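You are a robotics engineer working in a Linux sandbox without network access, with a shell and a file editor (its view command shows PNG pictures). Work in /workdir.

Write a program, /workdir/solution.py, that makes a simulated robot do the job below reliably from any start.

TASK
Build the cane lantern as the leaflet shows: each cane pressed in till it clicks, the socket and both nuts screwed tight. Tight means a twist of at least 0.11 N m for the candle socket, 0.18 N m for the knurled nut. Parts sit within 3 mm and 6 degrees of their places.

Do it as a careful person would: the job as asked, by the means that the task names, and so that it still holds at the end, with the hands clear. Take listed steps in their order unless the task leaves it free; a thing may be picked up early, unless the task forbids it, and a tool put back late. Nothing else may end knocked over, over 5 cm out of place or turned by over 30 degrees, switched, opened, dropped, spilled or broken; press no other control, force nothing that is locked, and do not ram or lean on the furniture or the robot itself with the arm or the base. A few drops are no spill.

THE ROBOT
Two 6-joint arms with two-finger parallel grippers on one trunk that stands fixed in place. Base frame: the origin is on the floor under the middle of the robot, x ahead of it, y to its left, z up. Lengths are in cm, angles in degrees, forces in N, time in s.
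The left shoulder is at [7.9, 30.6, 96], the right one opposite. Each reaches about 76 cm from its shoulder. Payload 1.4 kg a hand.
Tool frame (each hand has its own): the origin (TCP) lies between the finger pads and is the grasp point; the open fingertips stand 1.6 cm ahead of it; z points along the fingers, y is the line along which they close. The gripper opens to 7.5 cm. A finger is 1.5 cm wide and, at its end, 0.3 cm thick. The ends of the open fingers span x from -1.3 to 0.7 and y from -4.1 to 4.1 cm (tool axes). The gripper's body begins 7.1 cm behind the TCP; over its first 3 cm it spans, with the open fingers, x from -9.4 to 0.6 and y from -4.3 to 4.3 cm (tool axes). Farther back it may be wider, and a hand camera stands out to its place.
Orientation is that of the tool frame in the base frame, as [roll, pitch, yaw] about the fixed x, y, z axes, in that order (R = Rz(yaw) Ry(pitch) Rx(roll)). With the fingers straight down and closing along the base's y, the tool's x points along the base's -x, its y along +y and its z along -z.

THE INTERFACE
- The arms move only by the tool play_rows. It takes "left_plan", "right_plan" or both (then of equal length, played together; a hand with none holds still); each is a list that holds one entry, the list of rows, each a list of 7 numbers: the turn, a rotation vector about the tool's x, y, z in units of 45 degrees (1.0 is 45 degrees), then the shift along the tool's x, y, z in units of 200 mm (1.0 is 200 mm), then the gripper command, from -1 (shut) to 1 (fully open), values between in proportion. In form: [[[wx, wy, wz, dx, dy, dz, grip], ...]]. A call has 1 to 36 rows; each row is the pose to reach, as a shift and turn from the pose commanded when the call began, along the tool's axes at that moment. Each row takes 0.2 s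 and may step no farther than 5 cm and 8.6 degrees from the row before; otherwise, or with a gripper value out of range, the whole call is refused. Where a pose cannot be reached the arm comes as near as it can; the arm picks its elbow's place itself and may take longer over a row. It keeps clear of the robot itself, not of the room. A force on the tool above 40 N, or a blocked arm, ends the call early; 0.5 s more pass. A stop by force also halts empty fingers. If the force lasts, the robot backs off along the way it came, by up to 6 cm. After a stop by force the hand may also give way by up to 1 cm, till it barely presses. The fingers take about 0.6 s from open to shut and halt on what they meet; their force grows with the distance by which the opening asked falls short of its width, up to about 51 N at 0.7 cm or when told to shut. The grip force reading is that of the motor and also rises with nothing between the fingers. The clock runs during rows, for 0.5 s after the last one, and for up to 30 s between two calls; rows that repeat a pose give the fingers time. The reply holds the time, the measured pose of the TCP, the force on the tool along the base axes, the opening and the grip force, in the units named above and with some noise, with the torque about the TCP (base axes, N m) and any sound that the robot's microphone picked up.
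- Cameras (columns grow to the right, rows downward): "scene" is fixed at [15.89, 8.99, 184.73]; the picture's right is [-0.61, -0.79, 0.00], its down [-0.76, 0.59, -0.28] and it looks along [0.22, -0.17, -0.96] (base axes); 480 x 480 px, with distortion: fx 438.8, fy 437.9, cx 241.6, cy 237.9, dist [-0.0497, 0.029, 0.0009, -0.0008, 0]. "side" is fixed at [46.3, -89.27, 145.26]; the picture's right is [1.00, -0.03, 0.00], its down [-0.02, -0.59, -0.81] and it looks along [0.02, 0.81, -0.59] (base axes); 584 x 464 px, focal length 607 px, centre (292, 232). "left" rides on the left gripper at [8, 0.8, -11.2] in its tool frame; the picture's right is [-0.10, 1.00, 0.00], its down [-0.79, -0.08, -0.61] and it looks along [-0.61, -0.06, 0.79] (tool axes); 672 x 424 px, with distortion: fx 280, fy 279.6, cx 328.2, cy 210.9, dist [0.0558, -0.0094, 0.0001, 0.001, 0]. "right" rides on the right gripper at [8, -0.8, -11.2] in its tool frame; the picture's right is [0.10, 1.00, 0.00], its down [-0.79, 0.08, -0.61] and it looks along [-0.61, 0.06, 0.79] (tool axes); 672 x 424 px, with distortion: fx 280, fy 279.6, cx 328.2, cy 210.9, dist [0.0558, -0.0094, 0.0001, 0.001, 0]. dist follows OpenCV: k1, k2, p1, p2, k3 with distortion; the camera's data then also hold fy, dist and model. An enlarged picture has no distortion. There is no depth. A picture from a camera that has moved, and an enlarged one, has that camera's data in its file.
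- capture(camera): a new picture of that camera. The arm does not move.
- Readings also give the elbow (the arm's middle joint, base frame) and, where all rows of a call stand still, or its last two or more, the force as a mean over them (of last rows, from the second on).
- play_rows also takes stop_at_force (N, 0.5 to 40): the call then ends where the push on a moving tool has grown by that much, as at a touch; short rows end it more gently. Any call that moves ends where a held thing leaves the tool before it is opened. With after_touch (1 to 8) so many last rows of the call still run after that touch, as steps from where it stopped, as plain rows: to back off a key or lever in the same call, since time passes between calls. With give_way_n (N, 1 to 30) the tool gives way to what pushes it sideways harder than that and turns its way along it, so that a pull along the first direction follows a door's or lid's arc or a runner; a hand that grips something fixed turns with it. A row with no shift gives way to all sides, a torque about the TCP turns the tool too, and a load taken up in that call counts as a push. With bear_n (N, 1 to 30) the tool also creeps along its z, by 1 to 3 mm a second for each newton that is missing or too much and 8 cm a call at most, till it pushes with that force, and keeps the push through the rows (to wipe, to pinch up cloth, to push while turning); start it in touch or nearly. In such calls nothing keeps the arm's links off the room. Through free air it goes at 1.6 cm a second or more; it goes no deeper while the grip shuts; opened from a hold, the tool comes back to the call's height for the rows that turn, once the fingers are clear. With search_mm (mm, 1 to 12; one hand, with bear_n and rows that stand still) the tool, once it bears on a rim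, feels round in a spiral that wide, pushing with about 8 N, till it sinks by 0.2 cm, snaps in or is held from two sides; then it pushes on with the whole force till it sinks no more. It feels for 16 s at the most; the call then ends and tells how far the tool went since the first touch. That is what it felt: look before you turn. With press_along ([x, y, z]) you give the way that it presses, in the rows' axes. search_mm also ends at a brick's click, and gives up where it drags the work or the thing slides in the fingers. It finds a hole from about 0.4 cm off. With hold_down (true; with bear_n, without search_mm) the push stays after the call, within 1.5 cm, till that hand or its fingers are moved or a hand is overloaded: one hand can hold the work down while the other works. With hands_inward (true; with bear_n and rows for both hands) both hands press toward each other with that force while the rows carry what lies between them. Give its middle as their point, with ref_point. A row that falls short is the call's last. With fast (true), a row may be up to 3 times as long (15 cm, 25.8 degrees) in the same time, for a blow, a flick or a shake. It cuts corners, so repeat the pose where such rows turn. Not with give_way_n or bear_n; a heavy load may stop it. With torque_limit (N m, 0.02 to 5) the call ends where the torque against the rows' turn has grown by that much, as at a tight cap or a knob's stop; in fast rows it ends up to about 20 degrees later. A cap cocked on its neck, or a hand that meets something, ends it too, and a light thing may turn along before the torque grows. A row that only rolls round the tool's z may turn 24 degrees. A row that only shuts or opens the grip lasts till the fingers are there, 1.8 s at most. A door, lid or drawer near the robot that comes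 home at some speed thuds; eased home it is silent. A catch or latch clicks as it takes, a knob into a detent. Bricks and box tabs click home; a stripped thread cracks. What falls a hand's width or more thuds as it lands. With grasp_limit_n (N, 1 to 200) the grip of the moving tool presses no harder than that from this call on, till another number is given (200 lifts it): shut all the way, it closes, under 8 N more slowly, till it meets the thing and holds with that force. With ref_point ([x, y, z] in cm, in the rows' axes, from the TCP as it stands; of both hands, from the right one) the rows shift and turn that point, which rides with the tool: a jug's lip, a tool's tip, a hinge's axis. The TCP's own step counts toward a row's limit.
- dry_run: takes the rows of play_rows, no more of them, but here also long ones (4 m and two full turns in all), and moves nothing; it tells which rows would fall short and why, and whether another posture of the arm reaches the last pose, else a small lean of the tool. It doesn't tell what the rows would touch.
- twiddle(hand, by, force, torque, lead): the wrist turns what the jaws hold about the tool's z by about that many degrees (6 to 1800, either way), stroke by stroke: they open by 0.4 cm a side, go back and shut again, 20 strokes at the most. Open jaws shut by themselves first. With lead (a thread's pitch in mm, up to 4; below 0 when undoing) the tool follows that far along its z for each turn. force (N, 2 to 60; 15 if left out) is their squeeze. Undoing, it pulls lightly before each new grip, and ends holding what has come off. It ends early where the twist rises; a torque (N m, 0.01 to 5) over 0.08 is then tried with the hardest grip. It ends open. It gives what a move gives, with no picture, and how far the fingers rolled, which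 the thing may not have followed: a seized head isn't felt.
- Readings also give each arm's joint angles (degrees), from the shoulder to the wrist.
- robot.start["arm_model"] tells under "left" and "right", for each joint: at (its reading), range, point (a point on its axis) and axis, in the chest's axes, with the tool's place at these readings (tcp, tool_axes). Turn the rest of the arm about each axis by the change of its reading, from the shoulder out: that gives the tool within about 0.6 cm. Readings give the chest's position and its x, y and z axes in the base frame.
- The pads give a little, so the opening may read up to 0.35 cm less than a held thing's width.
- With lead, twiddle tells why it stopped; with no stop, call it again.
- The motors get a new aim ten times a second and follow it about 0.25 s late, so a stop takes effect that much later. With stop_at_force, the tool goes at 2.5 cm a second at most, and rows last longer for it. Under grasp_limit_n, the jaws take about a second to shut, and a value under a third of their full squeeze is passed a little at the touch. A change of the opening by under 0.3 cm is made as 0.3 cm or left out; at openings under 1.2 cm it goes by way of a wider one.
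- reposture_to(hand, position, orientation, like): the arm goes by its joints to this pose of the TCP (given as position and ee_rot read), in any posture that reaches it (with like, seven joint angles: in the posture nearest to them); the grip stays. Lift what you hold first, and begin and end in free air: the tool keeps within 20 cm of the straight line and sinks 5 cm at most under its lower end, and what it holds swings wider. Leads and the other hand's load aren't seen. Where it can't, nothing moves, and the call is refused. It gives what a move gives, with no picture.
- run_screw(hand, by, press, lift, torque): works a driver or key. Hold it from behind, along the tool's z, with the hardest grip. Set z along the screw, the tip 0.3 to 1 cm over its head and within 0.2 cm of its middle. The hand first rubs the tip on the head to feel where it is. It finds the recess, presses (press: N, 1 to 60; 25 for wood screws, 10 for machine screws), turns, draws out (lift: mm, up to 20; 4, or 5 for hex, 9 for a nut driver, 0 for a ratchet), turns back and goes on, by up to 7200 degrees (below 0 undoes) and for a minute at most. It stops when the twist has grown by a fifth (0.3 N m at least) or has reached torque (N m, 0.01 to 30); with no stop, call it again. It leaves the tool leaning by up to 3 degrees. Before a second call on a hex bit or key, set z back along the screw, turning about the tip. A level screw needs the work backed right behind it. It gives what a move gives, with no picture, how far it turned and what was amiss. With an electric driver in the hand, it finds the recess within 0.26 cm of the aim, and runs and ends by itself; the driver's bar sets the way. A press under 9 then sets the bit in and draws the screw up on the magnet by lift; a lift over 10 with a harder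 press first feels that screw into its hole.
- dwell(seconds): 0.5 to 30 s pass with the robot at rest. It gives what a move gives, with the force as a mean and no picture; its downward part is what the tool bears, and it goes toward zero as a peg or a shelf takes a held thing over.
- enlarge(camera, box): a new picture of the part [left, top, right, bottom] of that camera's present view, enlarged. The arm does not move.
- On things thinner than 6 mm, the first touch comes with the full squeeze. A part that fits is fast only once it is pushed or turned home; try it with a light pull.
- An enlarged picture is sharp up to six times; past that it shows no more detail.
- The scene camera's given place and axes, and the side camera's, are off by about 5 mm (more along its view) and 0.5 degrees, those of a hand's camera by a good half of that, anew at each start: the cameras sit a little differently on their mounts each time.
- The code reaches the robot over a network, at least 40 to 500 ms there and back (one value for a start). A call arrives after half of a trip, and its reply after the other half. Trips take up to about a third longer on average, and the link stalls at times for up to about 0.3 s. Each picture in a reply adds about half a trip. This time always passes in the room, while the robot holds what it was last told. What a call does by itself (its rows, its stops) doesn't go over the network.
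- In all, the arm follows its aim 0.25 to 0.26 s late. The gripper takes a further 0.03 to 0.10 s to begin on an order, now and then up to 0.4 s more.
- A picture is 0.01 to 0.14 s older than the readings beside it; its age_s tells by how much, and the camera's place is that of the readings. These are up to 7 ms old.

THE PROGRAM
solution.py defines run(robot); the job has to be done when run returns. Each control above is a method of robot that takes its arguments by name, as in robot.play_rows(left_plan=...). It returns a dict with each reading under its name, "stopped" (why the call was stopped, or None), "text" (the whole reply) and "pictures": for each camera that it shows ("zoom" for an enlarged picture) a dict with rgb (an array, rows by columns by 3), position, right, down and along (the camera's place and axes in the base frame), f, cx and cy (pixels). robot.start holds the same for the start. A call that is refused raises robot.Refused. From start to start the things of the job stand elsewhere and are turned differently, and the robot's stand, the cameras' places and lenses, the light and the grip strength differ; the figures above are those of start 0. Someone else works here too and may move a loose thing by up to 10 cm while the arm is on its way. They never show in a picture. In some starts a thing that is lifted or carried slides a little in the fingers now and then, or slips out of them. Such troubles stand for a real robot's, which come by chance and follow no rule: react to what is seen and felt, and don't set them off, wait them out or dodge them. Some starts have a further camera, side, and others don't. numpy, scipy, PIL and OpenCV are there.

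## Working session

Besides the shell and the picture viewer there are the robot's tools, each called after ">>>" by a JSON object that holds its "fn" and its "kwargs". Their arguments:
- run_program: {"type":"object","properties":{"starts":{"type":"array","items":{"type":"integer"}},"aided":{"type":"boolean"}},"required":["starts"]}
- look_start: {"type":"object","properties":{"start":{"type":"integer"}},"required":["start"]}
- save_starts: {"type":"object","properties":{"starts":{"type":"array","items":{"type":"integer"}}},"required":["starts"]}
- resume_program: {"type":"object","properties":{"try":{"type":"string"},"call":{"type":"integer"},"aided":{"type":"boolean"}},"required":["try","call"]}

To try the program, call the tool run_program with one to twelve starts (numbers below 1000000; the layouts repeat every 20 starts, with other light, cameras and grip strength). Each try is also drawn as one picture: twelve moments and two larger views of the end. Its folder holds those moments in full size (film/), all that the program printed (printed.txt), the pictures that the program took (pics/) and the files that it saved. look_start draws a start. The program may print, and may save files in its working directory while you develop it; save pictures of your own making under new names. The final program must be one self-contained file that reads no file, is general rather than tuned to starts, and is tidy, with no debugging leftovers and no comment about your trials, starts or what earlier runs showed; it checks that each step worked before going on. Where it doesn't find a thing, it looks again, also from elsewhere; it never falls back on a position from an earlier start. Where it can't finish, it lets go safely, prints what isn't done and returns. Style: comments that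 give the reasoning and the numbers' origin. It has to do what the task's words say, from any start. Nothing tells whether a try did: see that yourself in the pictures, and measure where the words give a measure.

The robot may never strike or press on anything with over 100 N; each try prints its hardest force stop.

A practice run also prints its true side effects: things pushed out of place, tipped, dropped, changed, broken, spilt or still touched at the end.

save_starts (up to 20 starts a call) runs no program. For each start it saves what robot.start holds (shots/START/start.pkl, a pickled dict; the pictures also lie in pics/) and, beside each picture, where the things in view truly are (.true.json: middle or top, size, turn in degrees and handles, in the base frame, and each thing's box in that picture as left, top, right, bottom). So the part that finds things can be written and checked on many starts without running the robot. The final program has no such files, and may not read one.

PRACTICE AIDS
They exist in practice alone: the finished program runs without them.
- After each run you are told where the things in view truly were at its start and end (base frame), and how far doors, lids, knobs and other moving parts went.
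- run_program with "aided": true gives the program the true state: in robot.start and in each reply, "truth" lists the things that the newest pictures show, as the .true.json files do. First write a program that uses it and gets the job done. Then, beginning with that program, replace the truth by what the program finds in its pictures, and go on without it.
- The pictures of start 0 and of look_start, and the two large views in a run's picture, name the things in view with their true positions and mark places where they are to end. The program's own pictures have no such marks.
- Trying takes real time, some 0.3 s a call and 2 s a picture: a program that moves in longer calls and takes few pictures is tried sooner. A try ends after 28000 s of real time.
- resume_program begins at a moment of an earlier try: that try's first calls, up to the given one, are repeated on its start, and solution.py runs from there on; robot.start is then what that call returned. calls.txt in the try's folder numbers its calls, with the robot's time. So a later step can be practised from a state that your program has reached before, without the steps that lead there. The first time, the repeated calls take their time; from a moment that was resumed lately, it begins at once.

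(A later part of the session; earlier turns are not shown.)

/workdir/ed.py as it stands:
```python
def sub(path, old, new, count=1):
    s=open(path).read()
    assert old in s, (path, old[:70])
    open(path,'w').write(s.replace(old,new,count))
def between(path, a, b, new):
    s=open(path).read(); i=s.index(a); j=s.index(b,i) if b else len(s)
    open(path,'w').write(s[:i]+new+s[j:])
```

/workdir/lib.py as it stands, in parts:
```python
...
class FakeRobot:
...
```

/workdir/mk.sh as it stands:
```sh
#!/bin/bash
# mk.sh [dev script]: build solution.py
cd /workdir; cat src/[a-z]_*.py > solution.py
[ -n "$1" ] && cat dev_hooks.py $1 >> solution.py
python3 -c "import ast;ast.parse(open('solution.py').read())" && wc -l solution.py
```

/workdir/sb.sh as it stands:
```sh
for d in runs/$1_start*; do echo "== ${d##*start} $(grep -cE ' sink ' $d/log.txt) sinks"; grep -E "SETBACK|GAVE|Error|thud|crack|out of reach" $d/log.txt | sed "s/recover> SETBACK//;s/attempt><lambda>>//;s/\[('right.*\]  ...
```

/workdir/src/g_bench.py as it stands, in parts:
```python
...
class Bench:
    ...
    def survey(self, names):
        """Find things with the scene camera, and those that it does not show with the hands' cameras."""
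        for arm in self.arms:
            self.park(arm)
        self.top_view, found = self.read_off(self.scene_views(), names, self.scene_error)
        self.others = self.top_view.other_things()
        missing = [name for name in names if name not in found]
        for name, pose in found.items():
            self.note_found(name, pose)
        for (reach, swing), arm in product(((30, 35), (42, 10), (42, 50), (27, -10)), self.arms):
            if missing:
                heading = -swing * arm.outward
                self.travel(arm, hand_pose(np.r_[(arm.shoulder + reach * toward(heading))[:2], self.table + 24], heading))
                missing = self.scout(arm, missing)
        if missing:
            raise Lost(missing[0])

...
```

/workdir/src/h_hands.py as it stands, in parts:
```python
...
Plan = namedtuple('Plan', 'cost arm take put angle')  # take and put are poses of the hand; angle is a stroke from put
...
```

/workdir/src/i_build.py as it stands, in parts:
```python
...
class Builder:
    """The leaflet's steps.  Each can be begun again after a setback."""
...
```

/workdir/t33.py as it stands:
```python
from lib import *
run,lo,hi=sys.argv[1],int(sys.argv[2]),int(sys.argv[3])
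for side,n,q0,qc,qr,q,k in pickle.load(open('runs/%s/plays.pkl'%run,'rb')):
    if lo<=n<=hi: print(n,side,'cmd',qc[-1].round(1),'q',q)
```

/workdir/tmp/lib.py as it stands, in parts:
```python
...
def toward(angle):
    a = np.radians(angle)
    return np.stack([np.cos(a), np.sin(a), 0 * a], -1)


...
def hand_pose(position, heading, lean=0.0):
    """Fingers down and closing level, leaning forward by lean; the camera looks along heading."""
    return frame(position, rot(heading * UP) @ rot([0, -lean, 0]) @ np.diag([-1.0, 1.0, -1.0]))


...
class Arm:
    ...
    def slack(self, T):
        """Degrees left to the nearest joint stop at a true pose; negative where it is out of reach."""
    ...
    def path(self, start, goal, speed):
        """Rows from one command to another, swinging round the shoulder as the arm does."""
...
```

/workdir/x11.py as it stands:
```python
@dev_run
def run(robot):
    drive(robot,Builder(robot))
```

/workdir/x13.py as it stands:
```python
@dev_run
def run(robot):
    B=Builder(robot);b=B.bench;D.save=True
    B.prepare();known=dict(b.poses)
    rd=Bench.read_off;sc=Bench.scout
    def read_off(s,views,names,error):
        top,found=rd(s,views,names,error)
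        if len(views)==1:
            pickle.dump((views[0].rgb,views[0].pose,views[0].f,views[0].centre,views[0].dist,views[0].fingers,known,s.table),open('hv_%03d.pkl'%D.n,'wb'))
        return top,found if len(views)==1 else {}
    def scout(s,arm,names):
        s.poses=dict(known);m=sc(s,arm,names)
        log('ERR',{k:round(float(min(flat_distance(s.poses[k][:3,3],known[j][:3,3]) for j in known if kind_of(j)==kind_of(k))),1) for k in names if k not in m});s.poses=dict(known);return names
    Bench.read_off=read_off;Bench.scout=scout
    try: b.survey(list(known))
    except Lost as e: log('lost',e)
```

>>> {"fn": "run_program", "kwargs": {"starts": [2,16], "aided": true}}

```text
start 2: the program ran to its end; ended at 175 s after 83 calls; force stops 0; side effects: none; picture: runs/034_start2/film.png
truly, at the start (base frame, cm): lantern foot middle [53.2, 1.5, 79.0], turned 5.0 degrees; short candle middle [47.2, -39.2, 75.9], turned -145.0 degrees; lantern glass middle [77.6, -25.2, 77.8], turned 21.0 degrees; lantern ring middle [38.2, 21.6, 74.7], turned -14.0 degrees; candle socket middle [50.3, -12.6, 75.5], turned -38.0 degrees; lantern cane middle [39.5, 33.0, 78.7], turned -90.0 degrees; lantern cane middle [43.3, 33.0, 78.7], turned -90.0 degrees; lantern cane middle [47.1, 33.0, 78.7], turned -90.0 degrees; lantern cane middle [50.9, 33.0, 78.7], turned -90.0 degrees; lantern cane middle [54.7, 33.0, 78.7], turned -90.0 degrees; lantern cane middle [58.5, 33.0, 78.7], turned -90.0 degrees; lantern cane middle [39.5, -29.0, 78.7], turned -90.0 degrees; lantern cane middle [43.3, -29.0, 78.7], turned -90.0 degrees; lantern cane middle [47.1, -29.0, 78.7], turned -90.0 degrees; lantern cane middle [50.9, -29.0, 78.7], turned -90.0 degrees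; lantern cane middle [54.7, -29.0, 78.7], turned -90.0 degrees
truly, at the end (base frame, cm): lantern foot middle [53.2, 1.5, 79.0], turned 5.0 degrees; short candle middle [47.2, -39.2, 75.9], turned -145.0 degrees; lantern glass middle [77.6, -25.2, 77.8], turned 21.0 degrees; lantern ring middle [38.2, 21.6, 74.7], turned -14.0 degrees; candle socket middle [50.3, -12.6, 75.5], turned -38.0 degrees; lantern cane middle [39.5, 33.0, 78.7], turned -90.0 degrees; lantern cane middle [43.3, 33.0, 78.7], turned -90.0 degrees; lantern cane middle [47.1, 33.0, 78.7], turned -90.0 degrees; lantern cane middle [50.9, 33.0, 78.7], turned -90.0 degrees; lantern cane middle [54.7, 33.0, 78.7], turned -90.0 degrees; lantern cane middle [58.5, 33.0, 78.7], turned -90.0 degrees; lantern cane middle [39.5, -29.0, 78.7], turned -90.0 degrees; lantern cane middle [43.3, -29.0, 78.7], turned -90.0 degrees; lantern cane middle [47.1, -29.0, 78.7], turned -90.0 degrees; lantern cane middle [50.9, -29.0, 78.7], turned -90.0 degrees; lantern cane middle [54.7, -29.0, 78.7], turned -90.0 degrees

start 16: the program ran to its end; ended at 161 s after 79 calls; force stops 0; side effects: none; picture: runs/034_start16/film.png
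truly, at the start (base frame, cm): lantern foot middle [55.5, -14.1, 79.0], turned -94.0 degrees; short candle middle [52.8, -48.5, 75.9], turned -66.0 degrees; lantern glass middle [56.2, -30.2, 77.8], turned -46.0 degrees; lantern ring middle [49.0, 9.4, 74.7], turned -63.0 degrees; candle socket middle [40.2, -24.5, 75.5], turned -158.0 degrees; lantern cane middle [44.5, 23.0, 78.7], turned -90.0 degrees; lantern cane middle [48.3, 23.0, 78.7], turned -90.0 degrees; lantern cane middle [52.1, 23.0, 78.7], turned -90.0 degrees; lantern cane middle [55.9, 23.0, 78.7], turned -90.0 degrees; lantern cane middle [59.7, 23.0, 78.7], turned -90.0 degrees; lantern cane middle [63.5, 23.0, 78.7], turned -90.0 degrees; lantern cane middle [44.5, -39.0, 78.7], turned -90.0 degrees; lantern cane middle [48.3, -39.0, 78.7], turned -90.0 degrees; lantern cane middle [52.1, -39.0, 78.7], turned -90.0 degrees; lantern cane middle [55.9, -39.0, 78.7], turned -90.0 degrees; lantern cane middle [59.7, -39.0, 78.7], turned -90.0 degrees
truly, at the end (base frame, cm): lantern foot middle [55.5, -14.1, 79.0], turned -94.0 degrees; short candle middle [52.8, -48.5, 75.9], turned -66.0 degrees; lantern glass middle [56.2, -30.2, 77.8], turned -46.0 degrees; lantern ring middle [49.0, 9.4, 74.7], turned -63.0 degrees; candle socket middle [40.2, -24.5, 75.5], turned -158.0 degrees; lantern cane middle [44.5, 23.0, 78.7], turned -90.0 degrees; lantern cane middle [48.3, 23.0, 78.7], turned -90.0 degrees; lantern cane middle [52.1, 23.0, 78.7], turned -90.0 degrees; lantern cane middle [55.9, 23.0, 78.7], turned -90.0 degrees; lantern cane middle [59.7, 23.0, 78.7], turned -90.0 degrees; lantern cane middle [63.5, 23.0, 78.7], turned -90.0 degrees; lantern cane middle [44.5, -39.0, 78.7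], turned -90.0 degrees; lantern cane middle [48.3, -39.0, 78.7], turned -90.0 degrees; lantern cane middle [52.1, -39.0, 78.7], turned -90.0 degrees; lantern cane middle [55.9, -39.0, 78.7], turned -90.0 degrees; lantern cane middle [59.7, -39.0, 78.7], turned -90.0 degrees
```

```bash
cd /workdir; for s in 2 16; do tail -12 runs/034_start$s/log.txt | cut -c1-200; done
```

```text
    missing = self.scout(arm, missing)
  File "solution.py", line 2024, in scout
    s.poses=dict(known);m=sc(s,arm,names)
                          ~~^^^^^^^^^^^^^
  File "solution.py", line 1037, in scout
    self.spot(arm, name, 3.0, least=0.7)
    ~~~~~~~~~^^^^^^^^^^^^^^^^^^^^^^^^^^^
  File "solution.py", line 1951, in g
    if after: log('  '+name,*after(r,*a,**k))
                             ~~~~~^^^^^^^^^^
TypeError: <lambda>() got an unexpected keyword argument 'least'

    missing = self.scout(arm, missing)
  File "solution.py", line 2024, in scout
    s.poses=dict(known);m=sc(s,arm,names)
                          ~~^^^^^^^^^^^^^
  File "solution.py", line 1037, in scout
    self.spot(arm, name, 3.0, least=0.7)
    ~~~~~~~~~^^^^^^^^^^^^^^^^^^^^^^^^^^^
  File "solution.py", line 1951, in g
    if after: log('  '+name,*after(r,*a,**k))
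                             ~~~~~^^^^^^^^^^
TypeError: <lambda>() got an unexpected keyword argument 'least'
```

```bash
cd /workdir; sed -i 's/self.spot(arm, name, 3.0, least=0.7)/self.spot(arm, name, 3.0, 0.7)/' src/g_bench.py; bash mk.sh x13.py
```

```text
2028 solution.py
```

>>> {"fn": "run_program", "kwargs": {"starts": [2], "aided": true}}

```text
start 2: the program ran to its end; ended at 200 s after 96 calls; force stops 0; side effects: none; picture: runs/035_start2/film.png
truly, at the start (base frame, cm): lantern foot middle [53.2, 1.5, 79.0], turned 5.0 degrees; short candle middle [47.2, -39.2, 75.9], turned -145.0 degrees; lantern glass middle [77.6, -25.2, 77.8], turned 21.0 degrees; lantern ring middle [38.2, 21.6, 74.7], turned -14.0 degrees; candle socket middle [50.3, -12.6, 75.5], turned -38.0 degrees; lantern cane middle [39.5, 33.0, 78.7], turned -90.0 degrees; lantern cane middle [43.3, 33.0, 78.7], turned -90.0 degrees; lantern cane middle [47.1, 33.0, 78.7], turned -90.0 degrees; lantern cane middle [50.9, 33.0, 78.7], turned -90.0 degrees; lantern cane middle [54.7, 33.0, 78.7], turned -90.0 degrees; lantern cane middle [58.5, 33.0, 78.7], turned -90.0 degrees; lantern cane middle [39.5, -29.0, 78.7], turned -90.0 degrees; lantern cane middle [43.3, -29.0, 78.7], turned -90.0 degrees; lantern cane middle [47.1, -29.0, 78.7], turned -90.0 degrees; lantern cane middle [50.9, -29.0, 78.7], turned -90.0 degrees; lantern cane middle [54.7, -29.0, 78.7], turned -90.0 degrees
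truly, at the end (base frame, cm): lantern foot middle [53.2, 1.5, 79.0], turned 5.0 degrees; short candle middle [47.2, -39.2, 75.9], turned -145.0 degrees; lantern glass middle [77.6, -25.2, 77.8], turned 21.0 degrees; lantern ring middle [38.2, 21.6, 74.7], turned -14.0 degrees; candle socket middle [50.3, -12.6, 75.5], turned -38.0 degrees; lantern cane middle [39.5, 33.0, 78.7], turned -90.0 degrees; lantern cane middle [43.3, 33.0, 78.7], turned -90.0 degrees; lantern cane middle [47.1, 33.0, 78.7], turned -90.0 degrees; lantern cane middle [50.9, 33.0, 78.7], turned -90.0 degrees; lantern cane middle [54.7, 33.0, 78.7], turned -90.0 degrees; lantern cane middle [58.5, 33.0, 78.7], turned -90.0 degrees; lantern cane middle [39.5, -29.0, 78.7], turned -90.0 degrees; lantern cane middle [43.3, -29.0, 78.7], turned -90.0 degrees; lantern cane middle [47.1, -29.0, 78.7], turned -90.0 degrees; lantern cane middle [50.9, -29.0, 78.7], turned -90.0 degrees; lantern cane middle [54.7, -29.0, 78.7], turned -90.0 degrees
```

```bash
cd /workdir; grep -E "ERR|lost|Error|found" runs/035_start2/log.txt | cut -c1-250;  python3 - <<'E'
from lib import *
ims=[]
for f in sorted(glob.glob('runs/035_start2/hv_*.pkl')): ims.append(cv2.resize(pickle.load(open(f,'rb'))[0][...,::-1].copy(),None,fx=.55,fy=.55))
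cv2.imwrite('tmp/a.png',np.vstack([np.hstack(ims[1::2]),np.hstack(ims[::2])]))
E
```

```text
[11 9s]   found {'left rack': (48.0, 31.7), 'right rack': (48.2, -30.0), 'foot': (52.3, 0.8), 'ring': (37.3, 20.9), 'socket': (49.3, -13.5), 'nut 1': (35.7, 3.3), 'nut 2': (55.1, 16.6), 'candle': (46.7, -39.9), 'glass': (77.2, -26.0)}
[79 159s]   found {'left rack': (49.0, 33.5), 'right rack': (49.3, -28.2), 'foot': (53.3, 2.6), 'ring': (38.3, 22.5), 'socket': (50.3, -11.7), 'nut 1': (36.8, 5.1), 'nut 2': (55.9, 18.2), 'candle': (47.7, -38.1), 'glass': (78.3, -24.2)}
[82 171s]   found {'right rack': (49.8, -28.2), 'foot': (53.3, 2.5), 'nut 1': (55.4, 17.7), 'candle': (48.2, -37.7), 'glass': (79.2, -23.8)}
[87 171s] ERR {'right rack': 0.6, 'foot': 0.3, 'nut 1': 0.7, 'candle': 0.7, 'glass': 1.0}
[91 186s]   found {'left rack': (57.2, 1.0), 'socket': (50.7, -10.9), 'nut 1': (37.1, 5.1)}
[94 186s] ERR {'socket': 1.1, 'nut 1': 0.5}
```

View /workdir/tmp/a.png

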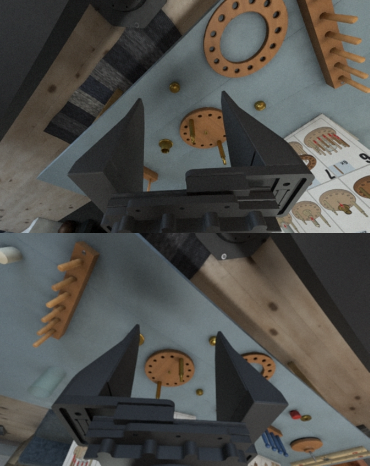

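```bash
cd /workdir; tail -5 runs/035_start2/log.txt | cut -c1-420; tail -3 runs/035_start2/calls.txt
```

```text
    ~~~~~~~~~~~~~^^^^^^^^^^^^^^^^^^^^^^^^^^^^^^^^^^^^^^^^^^^^^
  File "solution.py", line 687, in run_rows
    raise Setback('a move was cut short')
<run_path>.Setback: a move was cut short

94 190.0 s enlarge
95 195.5 s play_rows
96 199.3 s play_rows
```

```bash
cd /workdir; grep -B1 -A1 play_rows runs/035_start2/log.txt | tail -5 | cut -c1-620; python3 t33.py 035_start2 94 96; python3 - <<'E'
from lib import *
st=pickle.load(open('shots/0/start.pkl','rb'));B=Builder(FakeRobot(st));a=B.arms[0]
for h in (18,20,24):
  for lean in (0,10):
    print(h,lean,[round(a.slack(hand_pose(np.r_[(a.shoulder+r*toward(30))[:2],74+h],30,lean))) for r in (24,27,30,33,36,39,42,45)])
E
```

```text
[94 186s] ERR {'socket': 1.1, 'nut 1': 0.5}
[96 199s]    play_rows {'right hand out of reach, approached as far as the arm can': 'row 13 (row 13: joint 4 at its end (1 is at the shoulder); short by 2.3 cm and 3.0 degrees)'}
[96 199s] Traceback (most recent call last):
95 left cmd [-68.9   1.2 111.8  56.5  89.4  -0.1] q [-68.8   1.2 111.8  56.6  89.4  -0.2]
96 right cmd [ 9.1 48.5 32.6 96.8 91.8  1.4] q [-12.6  36.5  55.3  87.6  93.4   1.5]
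18 0 [24, 23, 22, 19, 16, 12, 5, -4]
18 10 [16, 29, 33, 32, 30, 27, 23, 17]
20 0 [20, 19, 17, 15, 12, 7, 0, -10]
20 10 [24, 29, 28, 27, 25, 22, 18, 12]
24 0 [11, 10, 8, 6, 2, -1, -11, -9]
24 10 [19, 20, 19, 18, 16, 13, 8, 0]
```

```bash
cd /workdir; python3 - <<'E'
import sys;sys.path.insert(0,'/workdir')
from ed import *
G='src/g_bench.py'
sub(G,"((30, 35), (42, 10), (42, 50), (27, -10))","((26, 35), (38, 10), (38, 50), (26, -15))")
sub(G,"self.table + 24], heading))","self.table + 22], heading, 10))")
E
bash mk.sh x11.py
```

```text
2015 solution.py
```

>>> {"fn": "run_program", "kwargs": {"starts": [60,61,62,63,66,71,74,75,76,77,78,79], "aided": true}}

```text
start 60: the program ran to its end; ended at 1148 s after 670 calls; force stops 0; side effects: lantern cane7 on the floor; picture: runs/036_start60/film.png
truly, at the start (base frame, cm): lantern foot middle [51.2, -14.7, 79.0], turned 93.0 degrees; short candle middle [34.9, -6.5, 75.9], turned 107.0 degrees; lantern glass middle [35.3, -20.3, 77.8], turned 59.0 degrees; lantern ring middle [50.6, 6.3, 74.7], turned -74.0 degrees; candle socket middle [61.5, -27.8, 75.5], turned -55.0 degrees; lantern cane middle [39.5, 23.0, 78.7], turned -90.0 degrees; lantern cane middle [43.3, 23.0, 78.7], turned -90.0 degrees; lantern cane middle [47.1, 23.0, 78.7], turned -90.0 degrees; lantern cane middle [50.9, 23.0, 78.7], turned -90.0 degrees; lantern cane middle [54.7, 23.0, 78.7], turned -90.0 degrees; lantern cane middle [58.5, 23.0, 78.7], turned -90.0 degrees; lantern cane middle [39.5, -39.0, 78.7], turned -90.0 degrees; lantern cane middle [43.3, -39.0, 78.7], turned -90.0 degrees; lantern cane middle [47.1, -39.0, 78.7], turned -90.0 degrees; lantern cane middle [50.9, -39.0, 78.7], turned -90.0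 degrees; lantern cane middle [54.7, -39.0, 78.7], turned -90.0 degrees
truly, at the end (base frame, cm): lantern foot middle [38.7, 4.3, 79.0], turned 109.0 degrees; short candle middle [38.8, 4.2, 79.2], turned 118.0 degrees; lantern glass middle [38.8, 4.2, 79.6], turned 105.0 degrees; lantern ring middle [57.5, 7.7, 74.7], turned -72.0 degrees; candle socket middle [38.7, 4.3, 77.3], turned 38.0 degrees; lantern cane middle [39.5, 23.0, 78.7], turned -90.0 degrees; lantern cane middle [43.3, 23.0, 78.7], turned -90.0 degrees; lantern cane middle [47.1, 23.0, 78.7], turned -90.0 degrees; lantern cane middle [50.9, 23.0, 78.7], turned -90.0 degrees; lantern cane middle [54.7, 23.0, 78.7], turned -90.0 degrees; lantern cane middle [58.5, 23.0, 78.7], turned -90.0 degrees; lantern cane middle [34.4, 8.6, 78.7], turned 18.0 degrees; lantern cane middle [26.1, -24.5, 0.5], turned 143.0 degrees; lantern cane middle [32.9, 6.3, 78.7], turned 47.0 degrees; lantern cane middle [32.6, 3.6, 78.7], turned 14.0 degrees; lantern cane middle [38.0, -1.9, 78.7], turned 2.0 degrees
GAVE UP 11 cane 6 min() iterable argument is empty

start 61: the program ran to its end; ended at 1731 s after 954 calls; force stops 0; side effects: none; picture: runs/036_start61/film.png
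truly, at the start (base frame, cm): lantern foot middle [51.3, -3.6, 79.0], turned -24.0 degrees; short candle middle [57.0, -22.1, 75.9], turned 54.0 degrees; lantern glass middle [67.4, -5.3, 77.8], turned 1.0 degrees; lantern ring middle [45.5, 20.4, 74.7], turned -178.0 degrees; candle socket middle [34.7, -16.7, 75.5], turned -163.0 degrees; lantern cane middle [39.5, 33.0, 78.7], turned -90.0 degrees; lantern cane middle [43.3, 33.0, 78.7], turned -90.0 degrees; lantern cane middle [47.1, 33.0, 78.7], turned -90.0 degrees; lantern cane middle [50.9, 33.0, 78.7], turned -90.0 degrees; lantern cane middle [54.7, 33.0, 78.7], turned -90.0 degrees; lantern cane middle [58.5, 33.0, 78.7], turned -90.0 degrees; lantern cane middle [39.5, -29.0, 78.7], turned -90.0 degrees; lantern cane middle [43.3, -29.0, 78.7], turned -90.0 degrees; lantern cane middle [47.1, -29.0, 78.7], turned -90.0 degrees; lantern cane middle [50.9, -29.0, 78.7], turned -90.0 degrees; lantern cane middle [54.7, -29.0, 78.7], turned -90.0 degrees
truly, at the end (base frame, cm): lantern foot middle [39.4, -1.0, 79.0], turned 44.0 degrees; short candle middle [39.4, -1.0, 79.2], turned 88.0 degrees; lantern glass middle [39.5, -1.0, 79.6], turned 35.0 degrees; lantern ring middle [45.3, 20.3, 74.7], turned -179.0 degrees; candle socket middle [39.4, -1.0, 77.3], turned -90.0 degrees; lantern cane middle [41.6, 4.8, 78.7], turned -167.0 degrees; lantern cane middle [33.5, -2.9, 78.7], turned 142.0 degrees; lantern cane middle [38.9, 5.2, 78.7], turned 174.0 degrees; lantern cane middle [33.3, -0.1, 78.7], turned -119.0 degrees; lantern cane middle [36.2, 4.3, 78.7], turned 63.0 degrees; lantern cane middle [34.2, 2.4, 78.7], turned 149.0 degrees; lantern cane middle [45.3, 0.9, 78.7], turned 171.0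 degrees; lantern cane middle [45.5, -1.8, 78.7], turned 164.0 degrees; lantern cane middle [44.6, -4.4, 78.7], turned -99.0 degrees; lantern cane middle [42.6, -6.3, 78.7], turned -103.0 degrees; lantern cane middle [40.0, -7.2, 78.7], turned -121.0 degrees
GAVE UP 18 the ring the foot is not where it was

start 62: the program ran to its end; ended at 2374 s after 1336 calls; force stops 0; side effects: none; picture: runs/036_start62/film.png
truly, at the start (base frame, cm): lantern foot middle [53.2, 1.5, 79.0], turned 5.0 degrees; short candle middle [47.2, -39.2, 75.9], turned -145.0 degrees; lantern glass middle [77.6, -25.2, 77.8], turned 21.0 degrees; lantern ring middle [38.2, 21.6, 74.7], turned -14.0 degrees; candle socket middle [50.3, -12.6, 75.5], turned -38.0 degrees; lantern cane middle [39.5, 33.0, 78.7], turned -90.0 degrees; lantern cane middle [43.3, 33.0, 78.7], turned -90.0 degrees; lantern cane middle [47.1, 33.0, 78.7], turned -90.0 degrees; lantern cane middle [50.9, 33.0, 78.7], turned -90.0 degrees; lantern cane middle [54.7, 33.0, 78.7], turned -90.0 degrees; lantern cane middle [58.5, 33.0, 78.7], turned -90.0 degrees; lantern cane middle [39.5, -29.0, 78.7], turned -90.0 degrees; lantern cane middle [43.3, -29.0, 78.7], turned -90.0 degrees; lantern cane middle [47.1, -29.0, 78.7], turned -90.0 degrees; lantern cane middle [50.9, -29.0, 78.7], turned -90.0 degrees; lantern cane middle [54.7, -29.0, 78.7], turned -90.0 degrees
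truly, at the end (base frame, cm): lantern foot middle [39.3, -3.0, 79.0], turned 52.0 degrees; short candle middle [39.3, -2.9, 79.2], turned -106.0 degrees; lantern glass middle [39.3, -2.9, 79.6], turned 86.0 degrees; lantern ring middle [39.3, -3.0, 82.3], turned -51.0 degrees; candle socket middle [39.3, -3.0, 77.3], turned 16.0 degrees; lantern cane middle [33.7, -5.7, 78.7], turned 152.0 degrees; lantern cane middle [33.1, -3.0, 78.7], turned 151.0 degrees; lantern cane middle [40.6, 3.1, 78.7], turned 165.0 degrees; lantern cane middle [33.7, -0.3, 78.7], turned -105.0 degrees; lantern cane middle [37.8, 3.1, 78.7], turned 45.0 degrees; lantern cane middle [35.4, 1.8, 78.7], turned 135.0 degrees; lantern cane middle [44.8, -0.2, 78.7], turned -173.0 degrees; lantern cane middle [45.5, -2.9, 78.7], turned -128.0 degrees; lantern cane middle [44.9, -5.6, 78.7], turned 141.0 degrees; lantern cane middle [43.2, -7.8, 78.7], turned -97.0 degrees; lantern cane middle [40.7, -9.0, 78.7], turned -114.0 degrees
ALL DONE

start 63: the program ran to its end; ended at 2699 s after 1768 calls; force stops 0; side effects: none; picture: runs/036_start63/film.png
truly, at the start (base frame, cm): lantern foot middle [50.3, -11.6, 79.0], turned -107.0 degrees; short candle middle [28.7, -7.9, 75.9], turned 103.0 degrees; lantern glass middle [48.3, -30.0, 77.8], turned 99.0 degrees; lantern ring middle [44.7, 10.2, 74.7], turned -81.0 degrees; candle socket middle [30.9, -22.6, 75.5], turned -147.0 degrees; lantern cane middle [34.5, 23.0, 78.7], turned -90.0 degrees; lantern cane middle [38.3, 23.0, 78.7], turned -90.0 degrees; lantern cane middle [42.1, 23.0, 78.7], turned -90.0 degrees; lantern cane middle [45.9, 23.0, 78.7], turned -90.0 degrees; lantern cane middle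 [49.7, 23.0, 78.7], turned -90.0 degrees; lantern cane middle [53.5, 23.0, 78.7], turned -90.0 degrees; lantern cane middle [34.5, -39.0, 78.7], turned -90.0 degrees; lantern cane middle [38.3, -39.0, 78.7], turned -90.0 degrees; lantern cane middle [42.1, -39.0, 78.7], turned -90.0 degrees; lantern cane middle [45.9, -39.0, 78.7], turned -90.0 degrees; lantern cane middle [49.7, -39.0, 78.7], turned -90.0 degrees
truly, at the end (base frame, cm): lantern foot middle [36.3, 5.6, 79.0], turned -1.0 degrees; short candle middle [36.4, 5.6, 79.2], turned 110.0 degrees; lantern glass middle [36.3, 5.6, 79.6], turned 146.0 degrees; lantern ring middle [36.3, 5.5, 82.4], turned -78.0 degrees; candle socket middle [36.3, 5.6, 77.3], turned -51.0 degrees; lantern cane middle [42.0, 8.2, 78.7], turned 38.0 degrees; lantern cane middle [40.3, 10.3, 78.7], turned -69.0 degrees; lantern cane middle [37.8, 11.6, 78.7], turned -67.0 degrees; lantern cane middle [35.1, 11.6, 78.7], turned -61.0 degrees; lantern cane middle [30.8, 8.3, 78.7], turned 14.0 degrees; lantern cane middle [32.6, 10.5, 78.7], turned -125.0 degrees; lantern cane middle [41.9, 2.8, 78.7], turned -78.0 degrees; lantern cane middle [40.1, 0.6, 78.7], turned -10.0 degrees; lantern cane middle [37.6, -0.5, 78.7], turned 20.0 degrees; lantern cane middle [34.9, -0.5, 78.7], turned 116.0 degrees; lantern cane middle [30.7, 2.9, 78.7], turned -62.0 degrees
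GAVE UP 20 tightening nut 1 the fingers missed the nut 1

start 66: the program ran to its end; ended at 2714 s after 1503 calls; force stops 0; side effects: none; picture: runs/036_start66/film.png
truly, at the start (base frame, cm): lantern foot middle [60.4, -16.3, 79.0], turned -175.0 degrees; short candle middle [46.0, -14.2, 75.9], turned -165.0 degrees; lantern glass middle [39.0, -43.7, 77.8], turned -145.0 degrees; lantern ring middle [56.9, 12.3, 74.7], turned 50.0 degrees; candle socket middle [39.0, -3.7, 75.5], turned -86.0 degrees; lantern cane middle [39.5, 28.0, 78.7], turned -90.0 degrees; lantern cane middle [43.3, 28.0, 78.7], turned -90.0 degrees; lantern cane middle [47.1, 28.0, 78.7], turned -90.0 degrees; lantern cane middle [50.9, 28.0, 78.7], turned -90.0 degrees; lantern cane middle [54.7, 28.0, 78.7], turned -90.0 degrees; lantern cane middle [58.5, 28.0, 78.7], turned -90.0 degrees; lantern cane middle [39.5, -34.0, 78.7], turned -90.0 degrees; lantern cane middle [43.3, -34.0, 78.7], turned -90.0 degrees; lantern cane middle [47.1, -34.0, 78.7], turned -90.0 degrees; lantern cane middle [50.9, -34.0, 78.7], turned -90.0 degrees; lantern cane middle [54.7, -34.0, 78.7], turned -90.0 degrees
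truly, at the end (base frame, cm): lantern foot middle [41.6, 12.0, 79.0], turned 135.0 degrees; short candle middle [41.6, 12.0, 79.2], turned -142.0 degrees; lantern glass middle [41.6, 11.9, 79.6], turned -67.0 degrees; lantern ring middle [41.6, 12.0, 82.3], turned 83.0 degrees; candle socket middle [41.6, 12.0, 77.3], turned 25.0 degrees; lantern cane middle [47.4, 10.0, 78.7], turned 1.0 degrees; lantern cane middle [47.7, 12.7, 78.7], turned 15.0 degrees; lantern cane middle [46.8, 15.3, 78.7], turned 46.0 degrees; lantern cane middle [44.8, 17.2, 78.7], turned -77.0 degrees; lantern cane middle [42.2, 18.1, 78.7], turned -53.0 degrees; lantern cane middle [39.5, 17.8, 78.7], turned -75.0 degrees; lantern cane middle [35.7, 14.0, 78.7], turned 7.0 degrees; lantern cane middle [43.6, 6.1, 78.7], turned -1.0 degrees; lantern cane middle [35.4, 11.3, 78.7], turned 48.0 degrees; lantern cane middle [40.9, 5.8, 78.7], turned 0.0 degrees; lantern cane middle [36.3, 8.7, 78.7], turned -56.0 degrees
ALL DONE

start 71: the program ran to its end; ended at 2378 s after 1402 calls; force stops 0; side effects: none; picture: runs/036_start71/film.png
truly, at the start (base frame, cm): lantern foot middle [53.9, 2.4, 79.0], turned -88.0 degrees; short candle middle [67.3, 2.4, 75.9], turned 14.0 degrees; lantern glass middle [51.9, -35.3, 77.8], turned -154.0 degrees; lantern ring middle [41.2, 21.8, 74.7], turned -89.0 degrees; candle socket middle [49.3, -14.7, 75.5], turned -66.0 degrees; lantern cane middle [39.5, 33.0, 78.7], turned -90.0 degrees; lantern cane middle [43.3, 33.0, 78.7], turned -90.0 degrees; lantern cane middle [47.1, 33.0, 78.7], turned -90.0 degrees; lantern cane middle [50.9, 33.0, 78.7], turned -90.0 degrees; lantern cane middle [54.7, 33.0, 78.7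], turned -90.0 degrees; lantern cane middle [58.5, 33.0, 78.7], turned -90.0 degrees; lantern cane middle [39.5, -29.0, 78.7], turned -90.0 degrees; lantern cane middle [43.3, -29.0, 78.7], turned -90.0 degrees; lantern cane middle [47.1, -29.0, 78.7], turned -90.0 degrees; lantern cane middle [50.9, -29.0, 78.7], turned -90.0 degrees; lantern cane middle [54.7, -29.0, 78.7], turned -90.0 degrees
truly, at the end (base frame, cm): lantern foot middle [38.1, -8.4, 79.0], turned -155.0 degrees; short candle middle [38.1, -8.5, 79.2], turned -35.0 degrees; lantern glass middle [38.0, -8.4, 79.6], turned -121.0 degrees; lantern ring middle [38.1, -8.5, 82.3], turned 179.0 degrees; candle socket middle [38.1, -8.4, 77.3], turned 21.0 degrees; lantern cane middle [42.0, -3.6, 78.7], turned 175.0 degrees; lantern cane middle [31.9, -8.4, 78.7], turned 138.0 degrees; lantern cane middle [39.5, -2.4, 78.7], turned 155.0 degrees; lantern cane middle [32.5, -5.7, 78.7], turned -101.0 degrees; lantern cane middle [36.7, -2.4, 78.7], turned -165.0 degrees; lantern cane middle [34.3, -3.6, 78.7], turned -148.0 degrees; lantern cane middle [44.3, -8.5, 78.7], turned 161.0 degrees; lantern cane middle [43.7, -11.2, 78.7], turned 146.0 degrees; lantern cane middle [41.9, -13.3, 78.7], turned -104.0 degrees; lantern cane middle [39.5, -14.5, 78.7], turned -121.0 degrees; lantern cane middle [36.7, -14.5, 78.7], turned -132.0 degrees
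ALL DONE

start 74: the program ran to its end; ended at 2530 s after 1458 calls; force stops 0; side effects: none; picture: runs/036_start74/film.png
truly, at the start (base frame, cm): lantern foot middle [53.4, -9.3, 79.0], turned 103.0 degrees; short candle middle [48.7, -26.8, 75.9], turned -82.0 degrees; lantern glass middle [73.1, -5.5, 77.8], turned -49.0 degrees; lantern ring middle [50.4, 10.2, 74.7], turned -85.0 degrees; candle socket middle [45.9, -49.7, 75.5], turned 99.0 degrees; lantern cane middle [44.5, 23.0, 78.7], turned -90.0 degrees; lantern cane middle [48.3, 23.0, 78.7], turned -90.0 degrees; lantern cane middle [52.1, 23.0, 78.7], turned -90.0 degrees; lantern cane middle [55.9, 23.0, 78.7], turned -90.0 degrees; lantern cane middle [59.7, 23.0, 78.7], turned -90.0 degrees; lantern cane middle [63.5, 23.0, 78.7], turned -90.0 degrees; lantern cane middle [44.5, -39.0, 78.7], turned -90.0 degrees; lantern cane middle [48.3, -39.0, 78.7], turned -90.0 degrees; lantern cane middle [52.1, -39.0, 78.7], turned -90.0 degrees; lantern cane middle [55.9, -39.0, 78.7], turned -90.0 degrees; lantern cane middle [59.7, -39.0, 78.7], turned -90.0 degrees
truly, at the end (base frame, cm): lantern foot middle [43.3, -10.2, 79.0], turned 39.0 degrees; short candle middle [43.3, -10.2, 79.2], turned -48.0 degrees; lantern glass middle [43.3, -10.2, 79.6], turned -7.0 degrees; lantern ring middle [43.4, -10.2, 82.3], turned -64.0 degrees; candle socket middle [43.3, -10.2, 77.3], turned 102.0 degrees; lantern cane middle [37.3, -11.7, 78.7], turned -122.0 degrees; lantern cane middle [45.9, -4.6, 78.7], turned -98.0 degrees; lantern cane middle [37.2, -8.9, 78.7], turned -103.0 degrees; lantern cane middle [43.2, -4.0, 78.7], turned -71.0 degrees; lantern cane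 middle [38.4, -6.4, 78.7], turned -118.0 degrees; lantern cane middle [40.5, -4.7, 78.7], turned -47.0 degrees; lantern cane middle [49.3, -8.8, 78.7], turned -51.0 degrees; lantern cane middle [49.4, -11.5, 78.7], turned -33.0 degrees; lantern cane middle [48.2, -14.0, 78.7], turned -38.0 degrees; lantern cane middle [46.1, -15.8, 78.7], turned -24.0 degrees; lantern cane middle [43.4, -16.4, 78.7], turned -54.0 degrees
ALL DONE

start 75: the program ran to its end; ended at 1777 s after 989 calls; force stops 1, the hardest at 40 N; side effects: none; picture: runs/036_start75/film.png
truly, at the start (base frame, cm): lantern foot middle [45.6, 2.1, 79.0], turned -86.0 degrees; short candle middle [57.8, -1.1, 75.9], turned -176.0 degrees; lantern glass middle [63.0, -8.2, 77.8], turned 113.0 degrees; lantern ring middle [44.0, 20.0, 74.7], turned -90.0 degrees; candle socket middle [54.0, -18.3, 75.5], turned 49.0 degrees; lantern cane middle [39.5, 33.0, 78.7], turned -90.0 degrees; lantern cane middle [43.3, 33.0, 78.7], turned -90.0 degrees; lantern cane middle [47.1, 33.0, 78.7], turned -90.0 degrees; lantern cane middle [50.9, 33.0, 78.7], turned -90.0 degrees; lantern cane middle [54.7, 33.0, 78.7], turned -90.0 degrees; lantern cane middle [58.5, 33.0, 78.7], turned -90.0 degrees; lantern cane middle [39.5, -29.0, 78.7], turned -90.0 degrees; lantern cane middle [43.3, -29.0, 78.7], turned -90.0 degrees; lantern cane middle [47.1, -29.0, 78.7], turned -90.0 degrees; lantern cane middle [50.9, -29.0, 78.7], turned -90.0 degrees; lantern cane middle [54.7, -29.0, 78.7], turned -90.0 degrees
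truly, at the end (base frame, cm): lantern foot middle [61.2, 22.1, 79.0], turned 45.0 degrees; short candle middle [61.3, 22.1, 79.2], turned -137.0 degrees; lantern glass middle [61.2, 22.0, 79.6], turned 175.0 degrees; lantern ring middle [61.2, 22.1, 82.3], turned -84.0 degrees; candle socket middle [61.2, 22.1, 77.3], turned 177.0 degrees; lantern cane middle [63.3, 27.9, 78.7], turned -50.0 degrees; lantern cane middle [60.6, 28.3, 78.7], turned -143.0 degrees; lantern cane middle [58.0, 27.4, 78.7], turned -163.0 degrees; lantern cane middle [56.0, 25.4, 78.7], turned -121.0 degrees; lantern cane middle [55.4, 20.1, 78.7], turned -73.0 degrees; lantern cane middle [55.1, 22.8, 78.7], turned -110.0 degrees; lantern cane middle [67.1, 24.1, 78.7], turned 180.0 degrees; lantern cane middle [67.4, 21.4, 78.7], turned -67.0 degrees; lantern cane middle [66.5, 18.8, 78.7], turned -68.0 degrees; lantern cane middle [64.5, 16.8, 78.7], turned -73.0 degrees; lantern cane middle [61.9, 15.9, 78.7], turned 22.0 degrees
GAVE UP 19 starting nut 1 the nut 2 is not where it was

start 76: the program ran to its end; ended at 3050 s after 1493 calls; force stops 0; side effects: none; picture: runs/036_start76/film.png
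truly, at the start (base frame, cm): lantern foot middle [55.5, -14.1, 79.0], turned -94.0 degrees; short candle middle [52.8, -48.5, 75.9], turned -66.0 degrees; lantern glass middle [56.2, -30.2, 77.8], turned -46.0 degrees; lantern ring middle [49.0, 9.4, 74.7], turned -63.0 degrees; candle socket middle [40.2, -24.5, 75.5], turned -158.0 degrees; lantern cane middle [44.5, 23.0, 78.7], turned -90.0 degrees; lantern cane middle [48.3, 23.0, 78.7], turned -90.0 degrees; lantern cane middle [52.1, 23.0, 78.7], turned -90.0 degrees; lantern cane middle [55.9, 23.0, 78.7], turned -90.0 degrees; lantern cane middle [59.7, 23.0, 78.7], turned -90.0 degrees; lantern cane middle [63.5, 23.0, 78.7], turned -90.0 degrees; lantern cane middle [44.5, -39.0, 78.7], turned -90.0 degrees; lantern cane middle [48.3, -39.0, 78.7], turned -90.0 degrees; lantern cane middle [52.1, -39.0, 78.7], turned -90.0 degrees; lantern cane middle [55.9, -39.0, 78.7], turned -90.0 degrees; lantern cane middle [59.7, -39.0, 78.7], turned -90.0 degrees
truly, at the end (base frame, cm): lantern foot middle [45.1, -9.9, 79.0], turned -137.0 degrees; short candle middle [45.1, -9.9, 79.2], turned -22.0 degrees; lantern glass middle [45.1, -9.8, 79.6], turned -25.0 degrees; lantern ring middle [45.1, -9.9, 82.3], turned -112.0 degrees; candle socket middle [45.1, -9.9, 77.3], turned -130.0 degrees; lantern cane middle [39.2, -11.7, 78.7], turned -115.0 degrees; lantern cane middle [47.4, -4.1, 78.7], turned -81.0 degrees; lantern cane middle [39.0, -8.9, 78.7], turned -121.0 degrees; lantern cane middle [44.7, -3.7, 78.7], turned -70.0 degrees; lantern cane middle [40.0, -6.4, 78.7], turned -160.0 degrees; lantern cane middle [42.0, -4.5, 78.7], turned -132.0 degrees; lantern cane middle [51.1, -8.1,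 78.7], turned -116.0 degrees; lantern cane middle [51.3, -10.8, 78.7], turned -17.0 degrees; lantern cane middle [50.2, -13.4, 78.7], turned 33.0 degrees; lantern cane middle [48.2, -15.3, 78.7], turned -3.0 degrees; lantern cane middle [45.6, -16.1, 78.7], turned -72.0 degrees
ALL DONE

start 77: the program ran to its end; ended at 2061 s after 1150 calls; force stops 0; side effects: none; picture: runs/036_start77/film.png
truly, at the start (base frame, cm): lantern foot middle [47.9, 1.2, 79.0], turned -99.0 degrees; short candle middle [71.7, 7.4, 75.9], turned -56.0 degrees; lantern glass middle [51.4, -17.5, 77.8], turned 70.0 degrees; lantern ring middle [42.4, 20.7, 74.7], turned -84.0 degrees; candle socket middle [37.6, -14.4, 75.5], turned -128.0 degrees; lantern cane middle [39.5, 33.0, 78.7], turned -90.0 degrees; lantern cane middle [43.3, 33.0, 78.7], turned -90.0 degrees; lantern cane middle [47.1, 33.0, 78.7], turned -90.0 degrees; lantern cane middle [50.9, 33.0, 78.7], turned -90.0 degrees; lantern cane middle [54.7, 33.0, 78.7], turned -90.0 degrees; lantern cane middle [58.5, 33.0, 78.7], turned -90.0 degrees; lantern cane middle [39.5, -29.0, 78.7], turned -90.0 degrees; lantern cane middle [43.3, -29.0, 78.7], turned -90.0 degrees; lantern cane middle [47.1, -29.0, 78.7], turned -90.0 degrees; lantern cane middle [50.9, -29.0, 78.7], turned -90.0 degrees; lantern cane middle [54.7, -29.0, 78.7], turned -90.0 degrees
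truly, at the end (base frame, cm): lantern foot middle [40.9, 3.8, 79.0], turned -93.0 degrees; short candle middle [40.9, 3.8, 79.2], turned -95.0 degrees; lantern glass middle [40.8, 3.8, 79.6], turned 98.0 degrees; lantern ring middle [40.9, 3.8, 82.4], turned -93.0 degrees; candle socket middle [40.9, 3.8, 77.3], turned -49.0 degrees; lantern cane middle [45.6, -0.3, 78.7], turned -180.0 degrees; lantern cane middle [46.9, 2.1, 78.7], turned 178.0 degrees; lantern cane middle [43.3, -1.9, 78.7], turned 166.0 degrees; lantern cane middle [47.0, 4.9, 78.7], turned -92.0 degrees; lantern cane middle [45.9, 7.4, 78.7], turned 148.0 degrees; lantern cane middle [43.9, 9.2, 78.7], turned -115.0 degrees; lantern cane middle [38.5, 9.5, 78.7], turned -117.0 degrees; lantern cane middle [36.3, 7.9, 78.7], turned -101.0 degrees; lantern cane middle [35.0, 5.5, 78.7], turned -108.0 degrees; lantern cane middle [34.8, 2.7, 78.7], turned -70.0 degrees; lantern cane middle [37.9, -1.7, 78.7], turned -11.0 degrees
GAVE UP 19 starting nut 1 the foot is not where it was

start 78: the program ran to its end; ended at 2837 s after 1437 calls; force stops 0; side effects: none; picture: runs/036_start78/film.png
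truly, at the start (base frame, cm): lantern foot middle [48.0, 4.0, 79.0], turned -83.0 degrees; short candle middle [58.9, -33.6, 75.9], turned 89.0 degrees; lantern glass middle [68.3, 1.9, 77.8], turned 155.0 degrees; lantern ring middle [47.0, 23.7, 74.7], turned -96.0 degrees; candle socket middle [51.3, -14.7, 75.5], turned -141.0 degrees; lantern cane middle [44.5, 38.0, 78.7], turned -90.0 degrees; lantern cane middle [48.3, 38.0, 78.7], turned -90.0 degrees; lantern cane middle [52.1, 38.0, 78.7], turned -90.0 degrees; lantern cane middle [55.9, 38.0, 78.7], turned -90.0 degrees; lantern cane middle [59.7, 38.0, 78.7], turned -90.0 degrees; lantern cane middle [63.5, 38.0, 78.7], turned -90.0 degrees; lantern cane middle [44.5, -24.0, 78.7], turned -90.0 degrees; lantern cane middle [48.3, -24.0, 78.7], turned -90.0 degrees; lantern cane middle [52.1, -24.0, 78.7], turned -90.0 degrees; lantern cane middle [55.9, -24.0, 78.7], turned -90.0 degrees; lantern cane middle [59.7, -24.0, 78.7], turned -90.0 degrees
truly, at the end (base frame, cm): lantern foot middle [43.7, -2.4, 79.0], turned -95.0 degrees; short candle middle [43.7, -2.4, 79.2], turned 123.0 degrees; lantern glass middle [43.7, -2.3, 79.6], turned 85.0 degrees; lantern ring middle [43.7, -2.4, 82.3], turned -120.0 degrees; candle socket middle [43.7, -2.4, 77.3], turned -91.0 degrees; lantern cane middle [40.5, -7.7, 78.7], turned 161.0 degrees; lantern cane middle [38.5, -5.8, 78.7], turned 174.0 degrees; lantern cane middle [37.5, -3.3, 78.7], turned 147.0 degrees; lantern cane middle [41.5, 3.4, 78.7], turned 85.0 degrees; lantern cane middle [37.8, -0.5, 78.7], turned 148.0 degrees; lantern cane middle [39.2, 1.9, 78.7], turned -147.0 degrees; lantern cane middle [48.8, 1.1, 78.7], turned -72.0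 degrees; lantern cane middle [46.8, 3.0, 78.7], turned -117.0 degrees; lantern cane middle [49.8, -1.5, 78.7], turned -119.0 degrees; lantern cane middle [49.6, -4.3, 78.7], turned -130.0 degrees; lantern cane middle [48.2, -6.6, 78.7], turned -65.0 degrees
ALL DONE

start 79: the program ran to its end; ended at 3164 s after 2263 calls; force stops 0; side effects: none; picture: runs/036_start79/film.png
truly, at the start (base frame, cm): lantern foot middle [51.1, 8.8, 79.0], turned -160.0 degrees; short candle middle [27.4, -24.3, 75.9], turned 18.0 degrees; lantern glass middle [28.4, 17.9, 77.8], turned 21.0 degrees; lantern ring middle [36.7, 31.0, 74.7], turned -89.0 degrees; candle socket middle [56.8, -13.7, 75.5], turned 115.0 degrees; lantern cane middle [29.5, 43.0, 78.7], turned -90.0 degrees; lantern cane middle [33.3, 43.0, 78.7], turned -90.0 degrees; lantern cane middle [37.1, 43.0, 78.7], turned -90.0 degrees; lantern cane middle [40.9, 43.0, 78.7], turned -90.0 degrees; lantern cane middle [44.7, 43.0, 78.7], turned -90.0 degrees; lantern cane middle [48.5, 43.0, 78.7], turned -90.0 degrees; lantern cane middle [29.5, -19.0, 78.7], turned -90.0 degrees; lantern cane middle [33.3, -19.0, 78.7], turned -90.0 degrees; lantern cane middle [37.1, -19.0, 78.7], turned -90.0 degrees; lantern cane middle [40.9, -19.0, 78.7], turned -90.0 degrees; lantern cane middle [44.7, -19.0, 78.7], turned -90.0 degrees
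truly, at the end (base frame, cm): lantern foot middle [35.4, 5.7, 79.0], turned -179.0 degrees; short candle middle [35.5, 5.6, 79.2], turned 86.0 degrees; lantern glass middle [35.5, 5.7, 79.6], turned 7.0 degrees; lantern ring middle [36.7, 31.1, 74.7], turned -90.0 degrees; candle socket middle [35.4, 5.7, 77.3], turned -152.0 degrees; lantern cane middle [41.0, 8.4, 78.7], turned -88.0 degrees; lantern cane middle [39.3, 10.6, 78.7], turned -173.0 degrees; lantern cane middle [36.8, 11.7, 78.7], turned 160.0 degrees; lantern cane middle [34.0, 11.7, 78.7], turned -151.0 degrees; lantern cane middle [29.8, 8.3, 78.7], turned -117.0 degrees; lantern cane middle [31.5, 10.5, 78.7], turned -149.0 degrees; lantern cane middle [41.1, 3.0, 78.7], turned 164.0 degrees; lantern cane middle [39.4, 0.9, 78.7], turned -113.0 degrees; lantern cane middle [36.9, -0.4, 78.7], turned -105.0 degrees; lantern cane middle [34.1, -0.4, 78.7], turned -117.0 degrees; lantern cane middle [29.9, 2.9, 78.7], turned 164.0 degrees
GAVE UP 18 the ring the ring would not go in
```

```bash
cd /workdir
bash sb.sh 036 7
```

```text
== 60 8 sinks
[85 181s]  Setback('a move was cut short') attempt>place_foot><genexpr>>shift>set_down>travel>move>run_rows>
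[523 895s]    play_rows {'stopped': 'stopped in row 21 (right hand): the held thing left the tool; the commanded pose is now the measured one', 'heard': 'thud, thud', 'st
[523 895s]  Setback('a move was cut short') attempt>fit_cane>lower_into>look_ahead>travel>move>run_rows>
[669 1141s]  ValueError('min() iterable argument is empty') attempt>fit_cane>
[669 1141s]  ValueError('min() iterable argument is empty') attempt>fit_cane>
[669 1141s]  ValueError('min() iterable argument is empty') attempt>fit_cane>
[669 1141s]  ValueError('min() iterable argument is empty') attempt>fit_cane>
== 61 16 sinks
[781 1412s]  Lost('the foot is not where it was') attempt>fit>lower_into>look_ahead>spot>best_fit>
[821 1486s]  Lost('the foot is not where it was') attempt>fit>lower_into>look_ahead>spot>best_fit>
[861 1560s]  Lost('the foot is not where it was') attempt>fit>lower_into>look_ahead>spot>best_fit>
[901 1634s]  Lost('the foot is not where it was') attempt>fit>lower_into>look_ahead>spot>best_fit>
[941 1707s] GAVE UP 18 the ring the foot is not where it was
== 62 19 sinks
[83 173s]  Setback('a move was cut short') attempt>place_foot><genexpr>>shift>take>lift>move>run_rows>
== 63 98 sinks
[1202 1897s]  Setback('the ring would not go in') attempt>fit>lower_into>
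[1507 2307s]  Setback('the ring would not go in') attempt>fit>lower_into>
[1706 2604s]  Lost('the foot is not where it was') attempt>tighten>approach>spot>best_fit>
[1721 2625s]  Lost('the foot is not where it was') attempt>tighten>approach>spot>best_fit>
[1742 2656s]  Setback('the fingers missed the nut 1') attempt>tighten>
[1753 2673s]  Setback('the fingers missed the nut 1') attempt>tighten>
[1764 2690s] GAVE UP 20 tightening nut 1 the fingers missed the nut 1
== 66 22 sinks
[450 806s]  Lost('the glass is not where it was') attempt>fit>fetch>take>close_on>
== 71 20 sinks
[51 96s]    play_rows {'left hand out of reach, approached as far as the arm can': "row 6 (row 6: the arm would meet the robot's body; short by 0.3 cm and 0.0 degrees)"}
== 74 28 sinks
== 75 21 sinks
[849 1476s]  Setback('a move was cut short') attempt>fit_nut>fit>lower_into>sink>settle>steer>run_rows>
[862 1509s]  Lost('the nut 1 is not where it was') attempt>fit_nut>fit>fetch>look_out>
[904 1598s]  Lost('the nut 2 is not where it was') attempt>recover>survey>
[946 1685s]  Lost('the nut 2 is not where it was') attempt>recover>survey>
[988 1773s] GAVE UP 19 starting nut 1 the nut 2 is not where it was
== 76 22 sinks
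== 77 30 sinks
[1077 1940s]  Lost('the foot is not where it was') attempt>fit_nut>fit>lower_into>line_up>aim>spot>best_fit>
[1104 1983s]  Lost('the foot is not where it was') attempt>recover>look_out>
[1119 2006s]  Lost('the foot is not where it was') attempt>recover>look_out>
[1134 2030s]  Lost('the foot is not where it was') attempt>recover>look_out>
[1149 2053s] GAVE UP 19 starting nut 1 the foot is not where it was
== 78 24 sinks
[832 1589s]  Lost('the foot is not where it was') attempt>fit>lower_into>look_ahead>spot>best_fit>
[916 1737s]  Lost('the nut 1 is not where it was') attempt>fit_nut>fit>fetch>shift>take>close_on>
== 79 167 sinks
[1037 1602s]  Setback('the ring would not go in') attempt>fit>lower_into>
[1342 1990s]  Setback('the ring would not go in') attempt>fit>lower_into>
[1659 2387s]  Setback('the ring would not go in') attempt>fit>lower_into>
[1946 2755s]  Setback('the ring would not go in') attempt>fit>lower_into>
[2250 3141s] GAVE UP 18 the ring the ring would not go in
```

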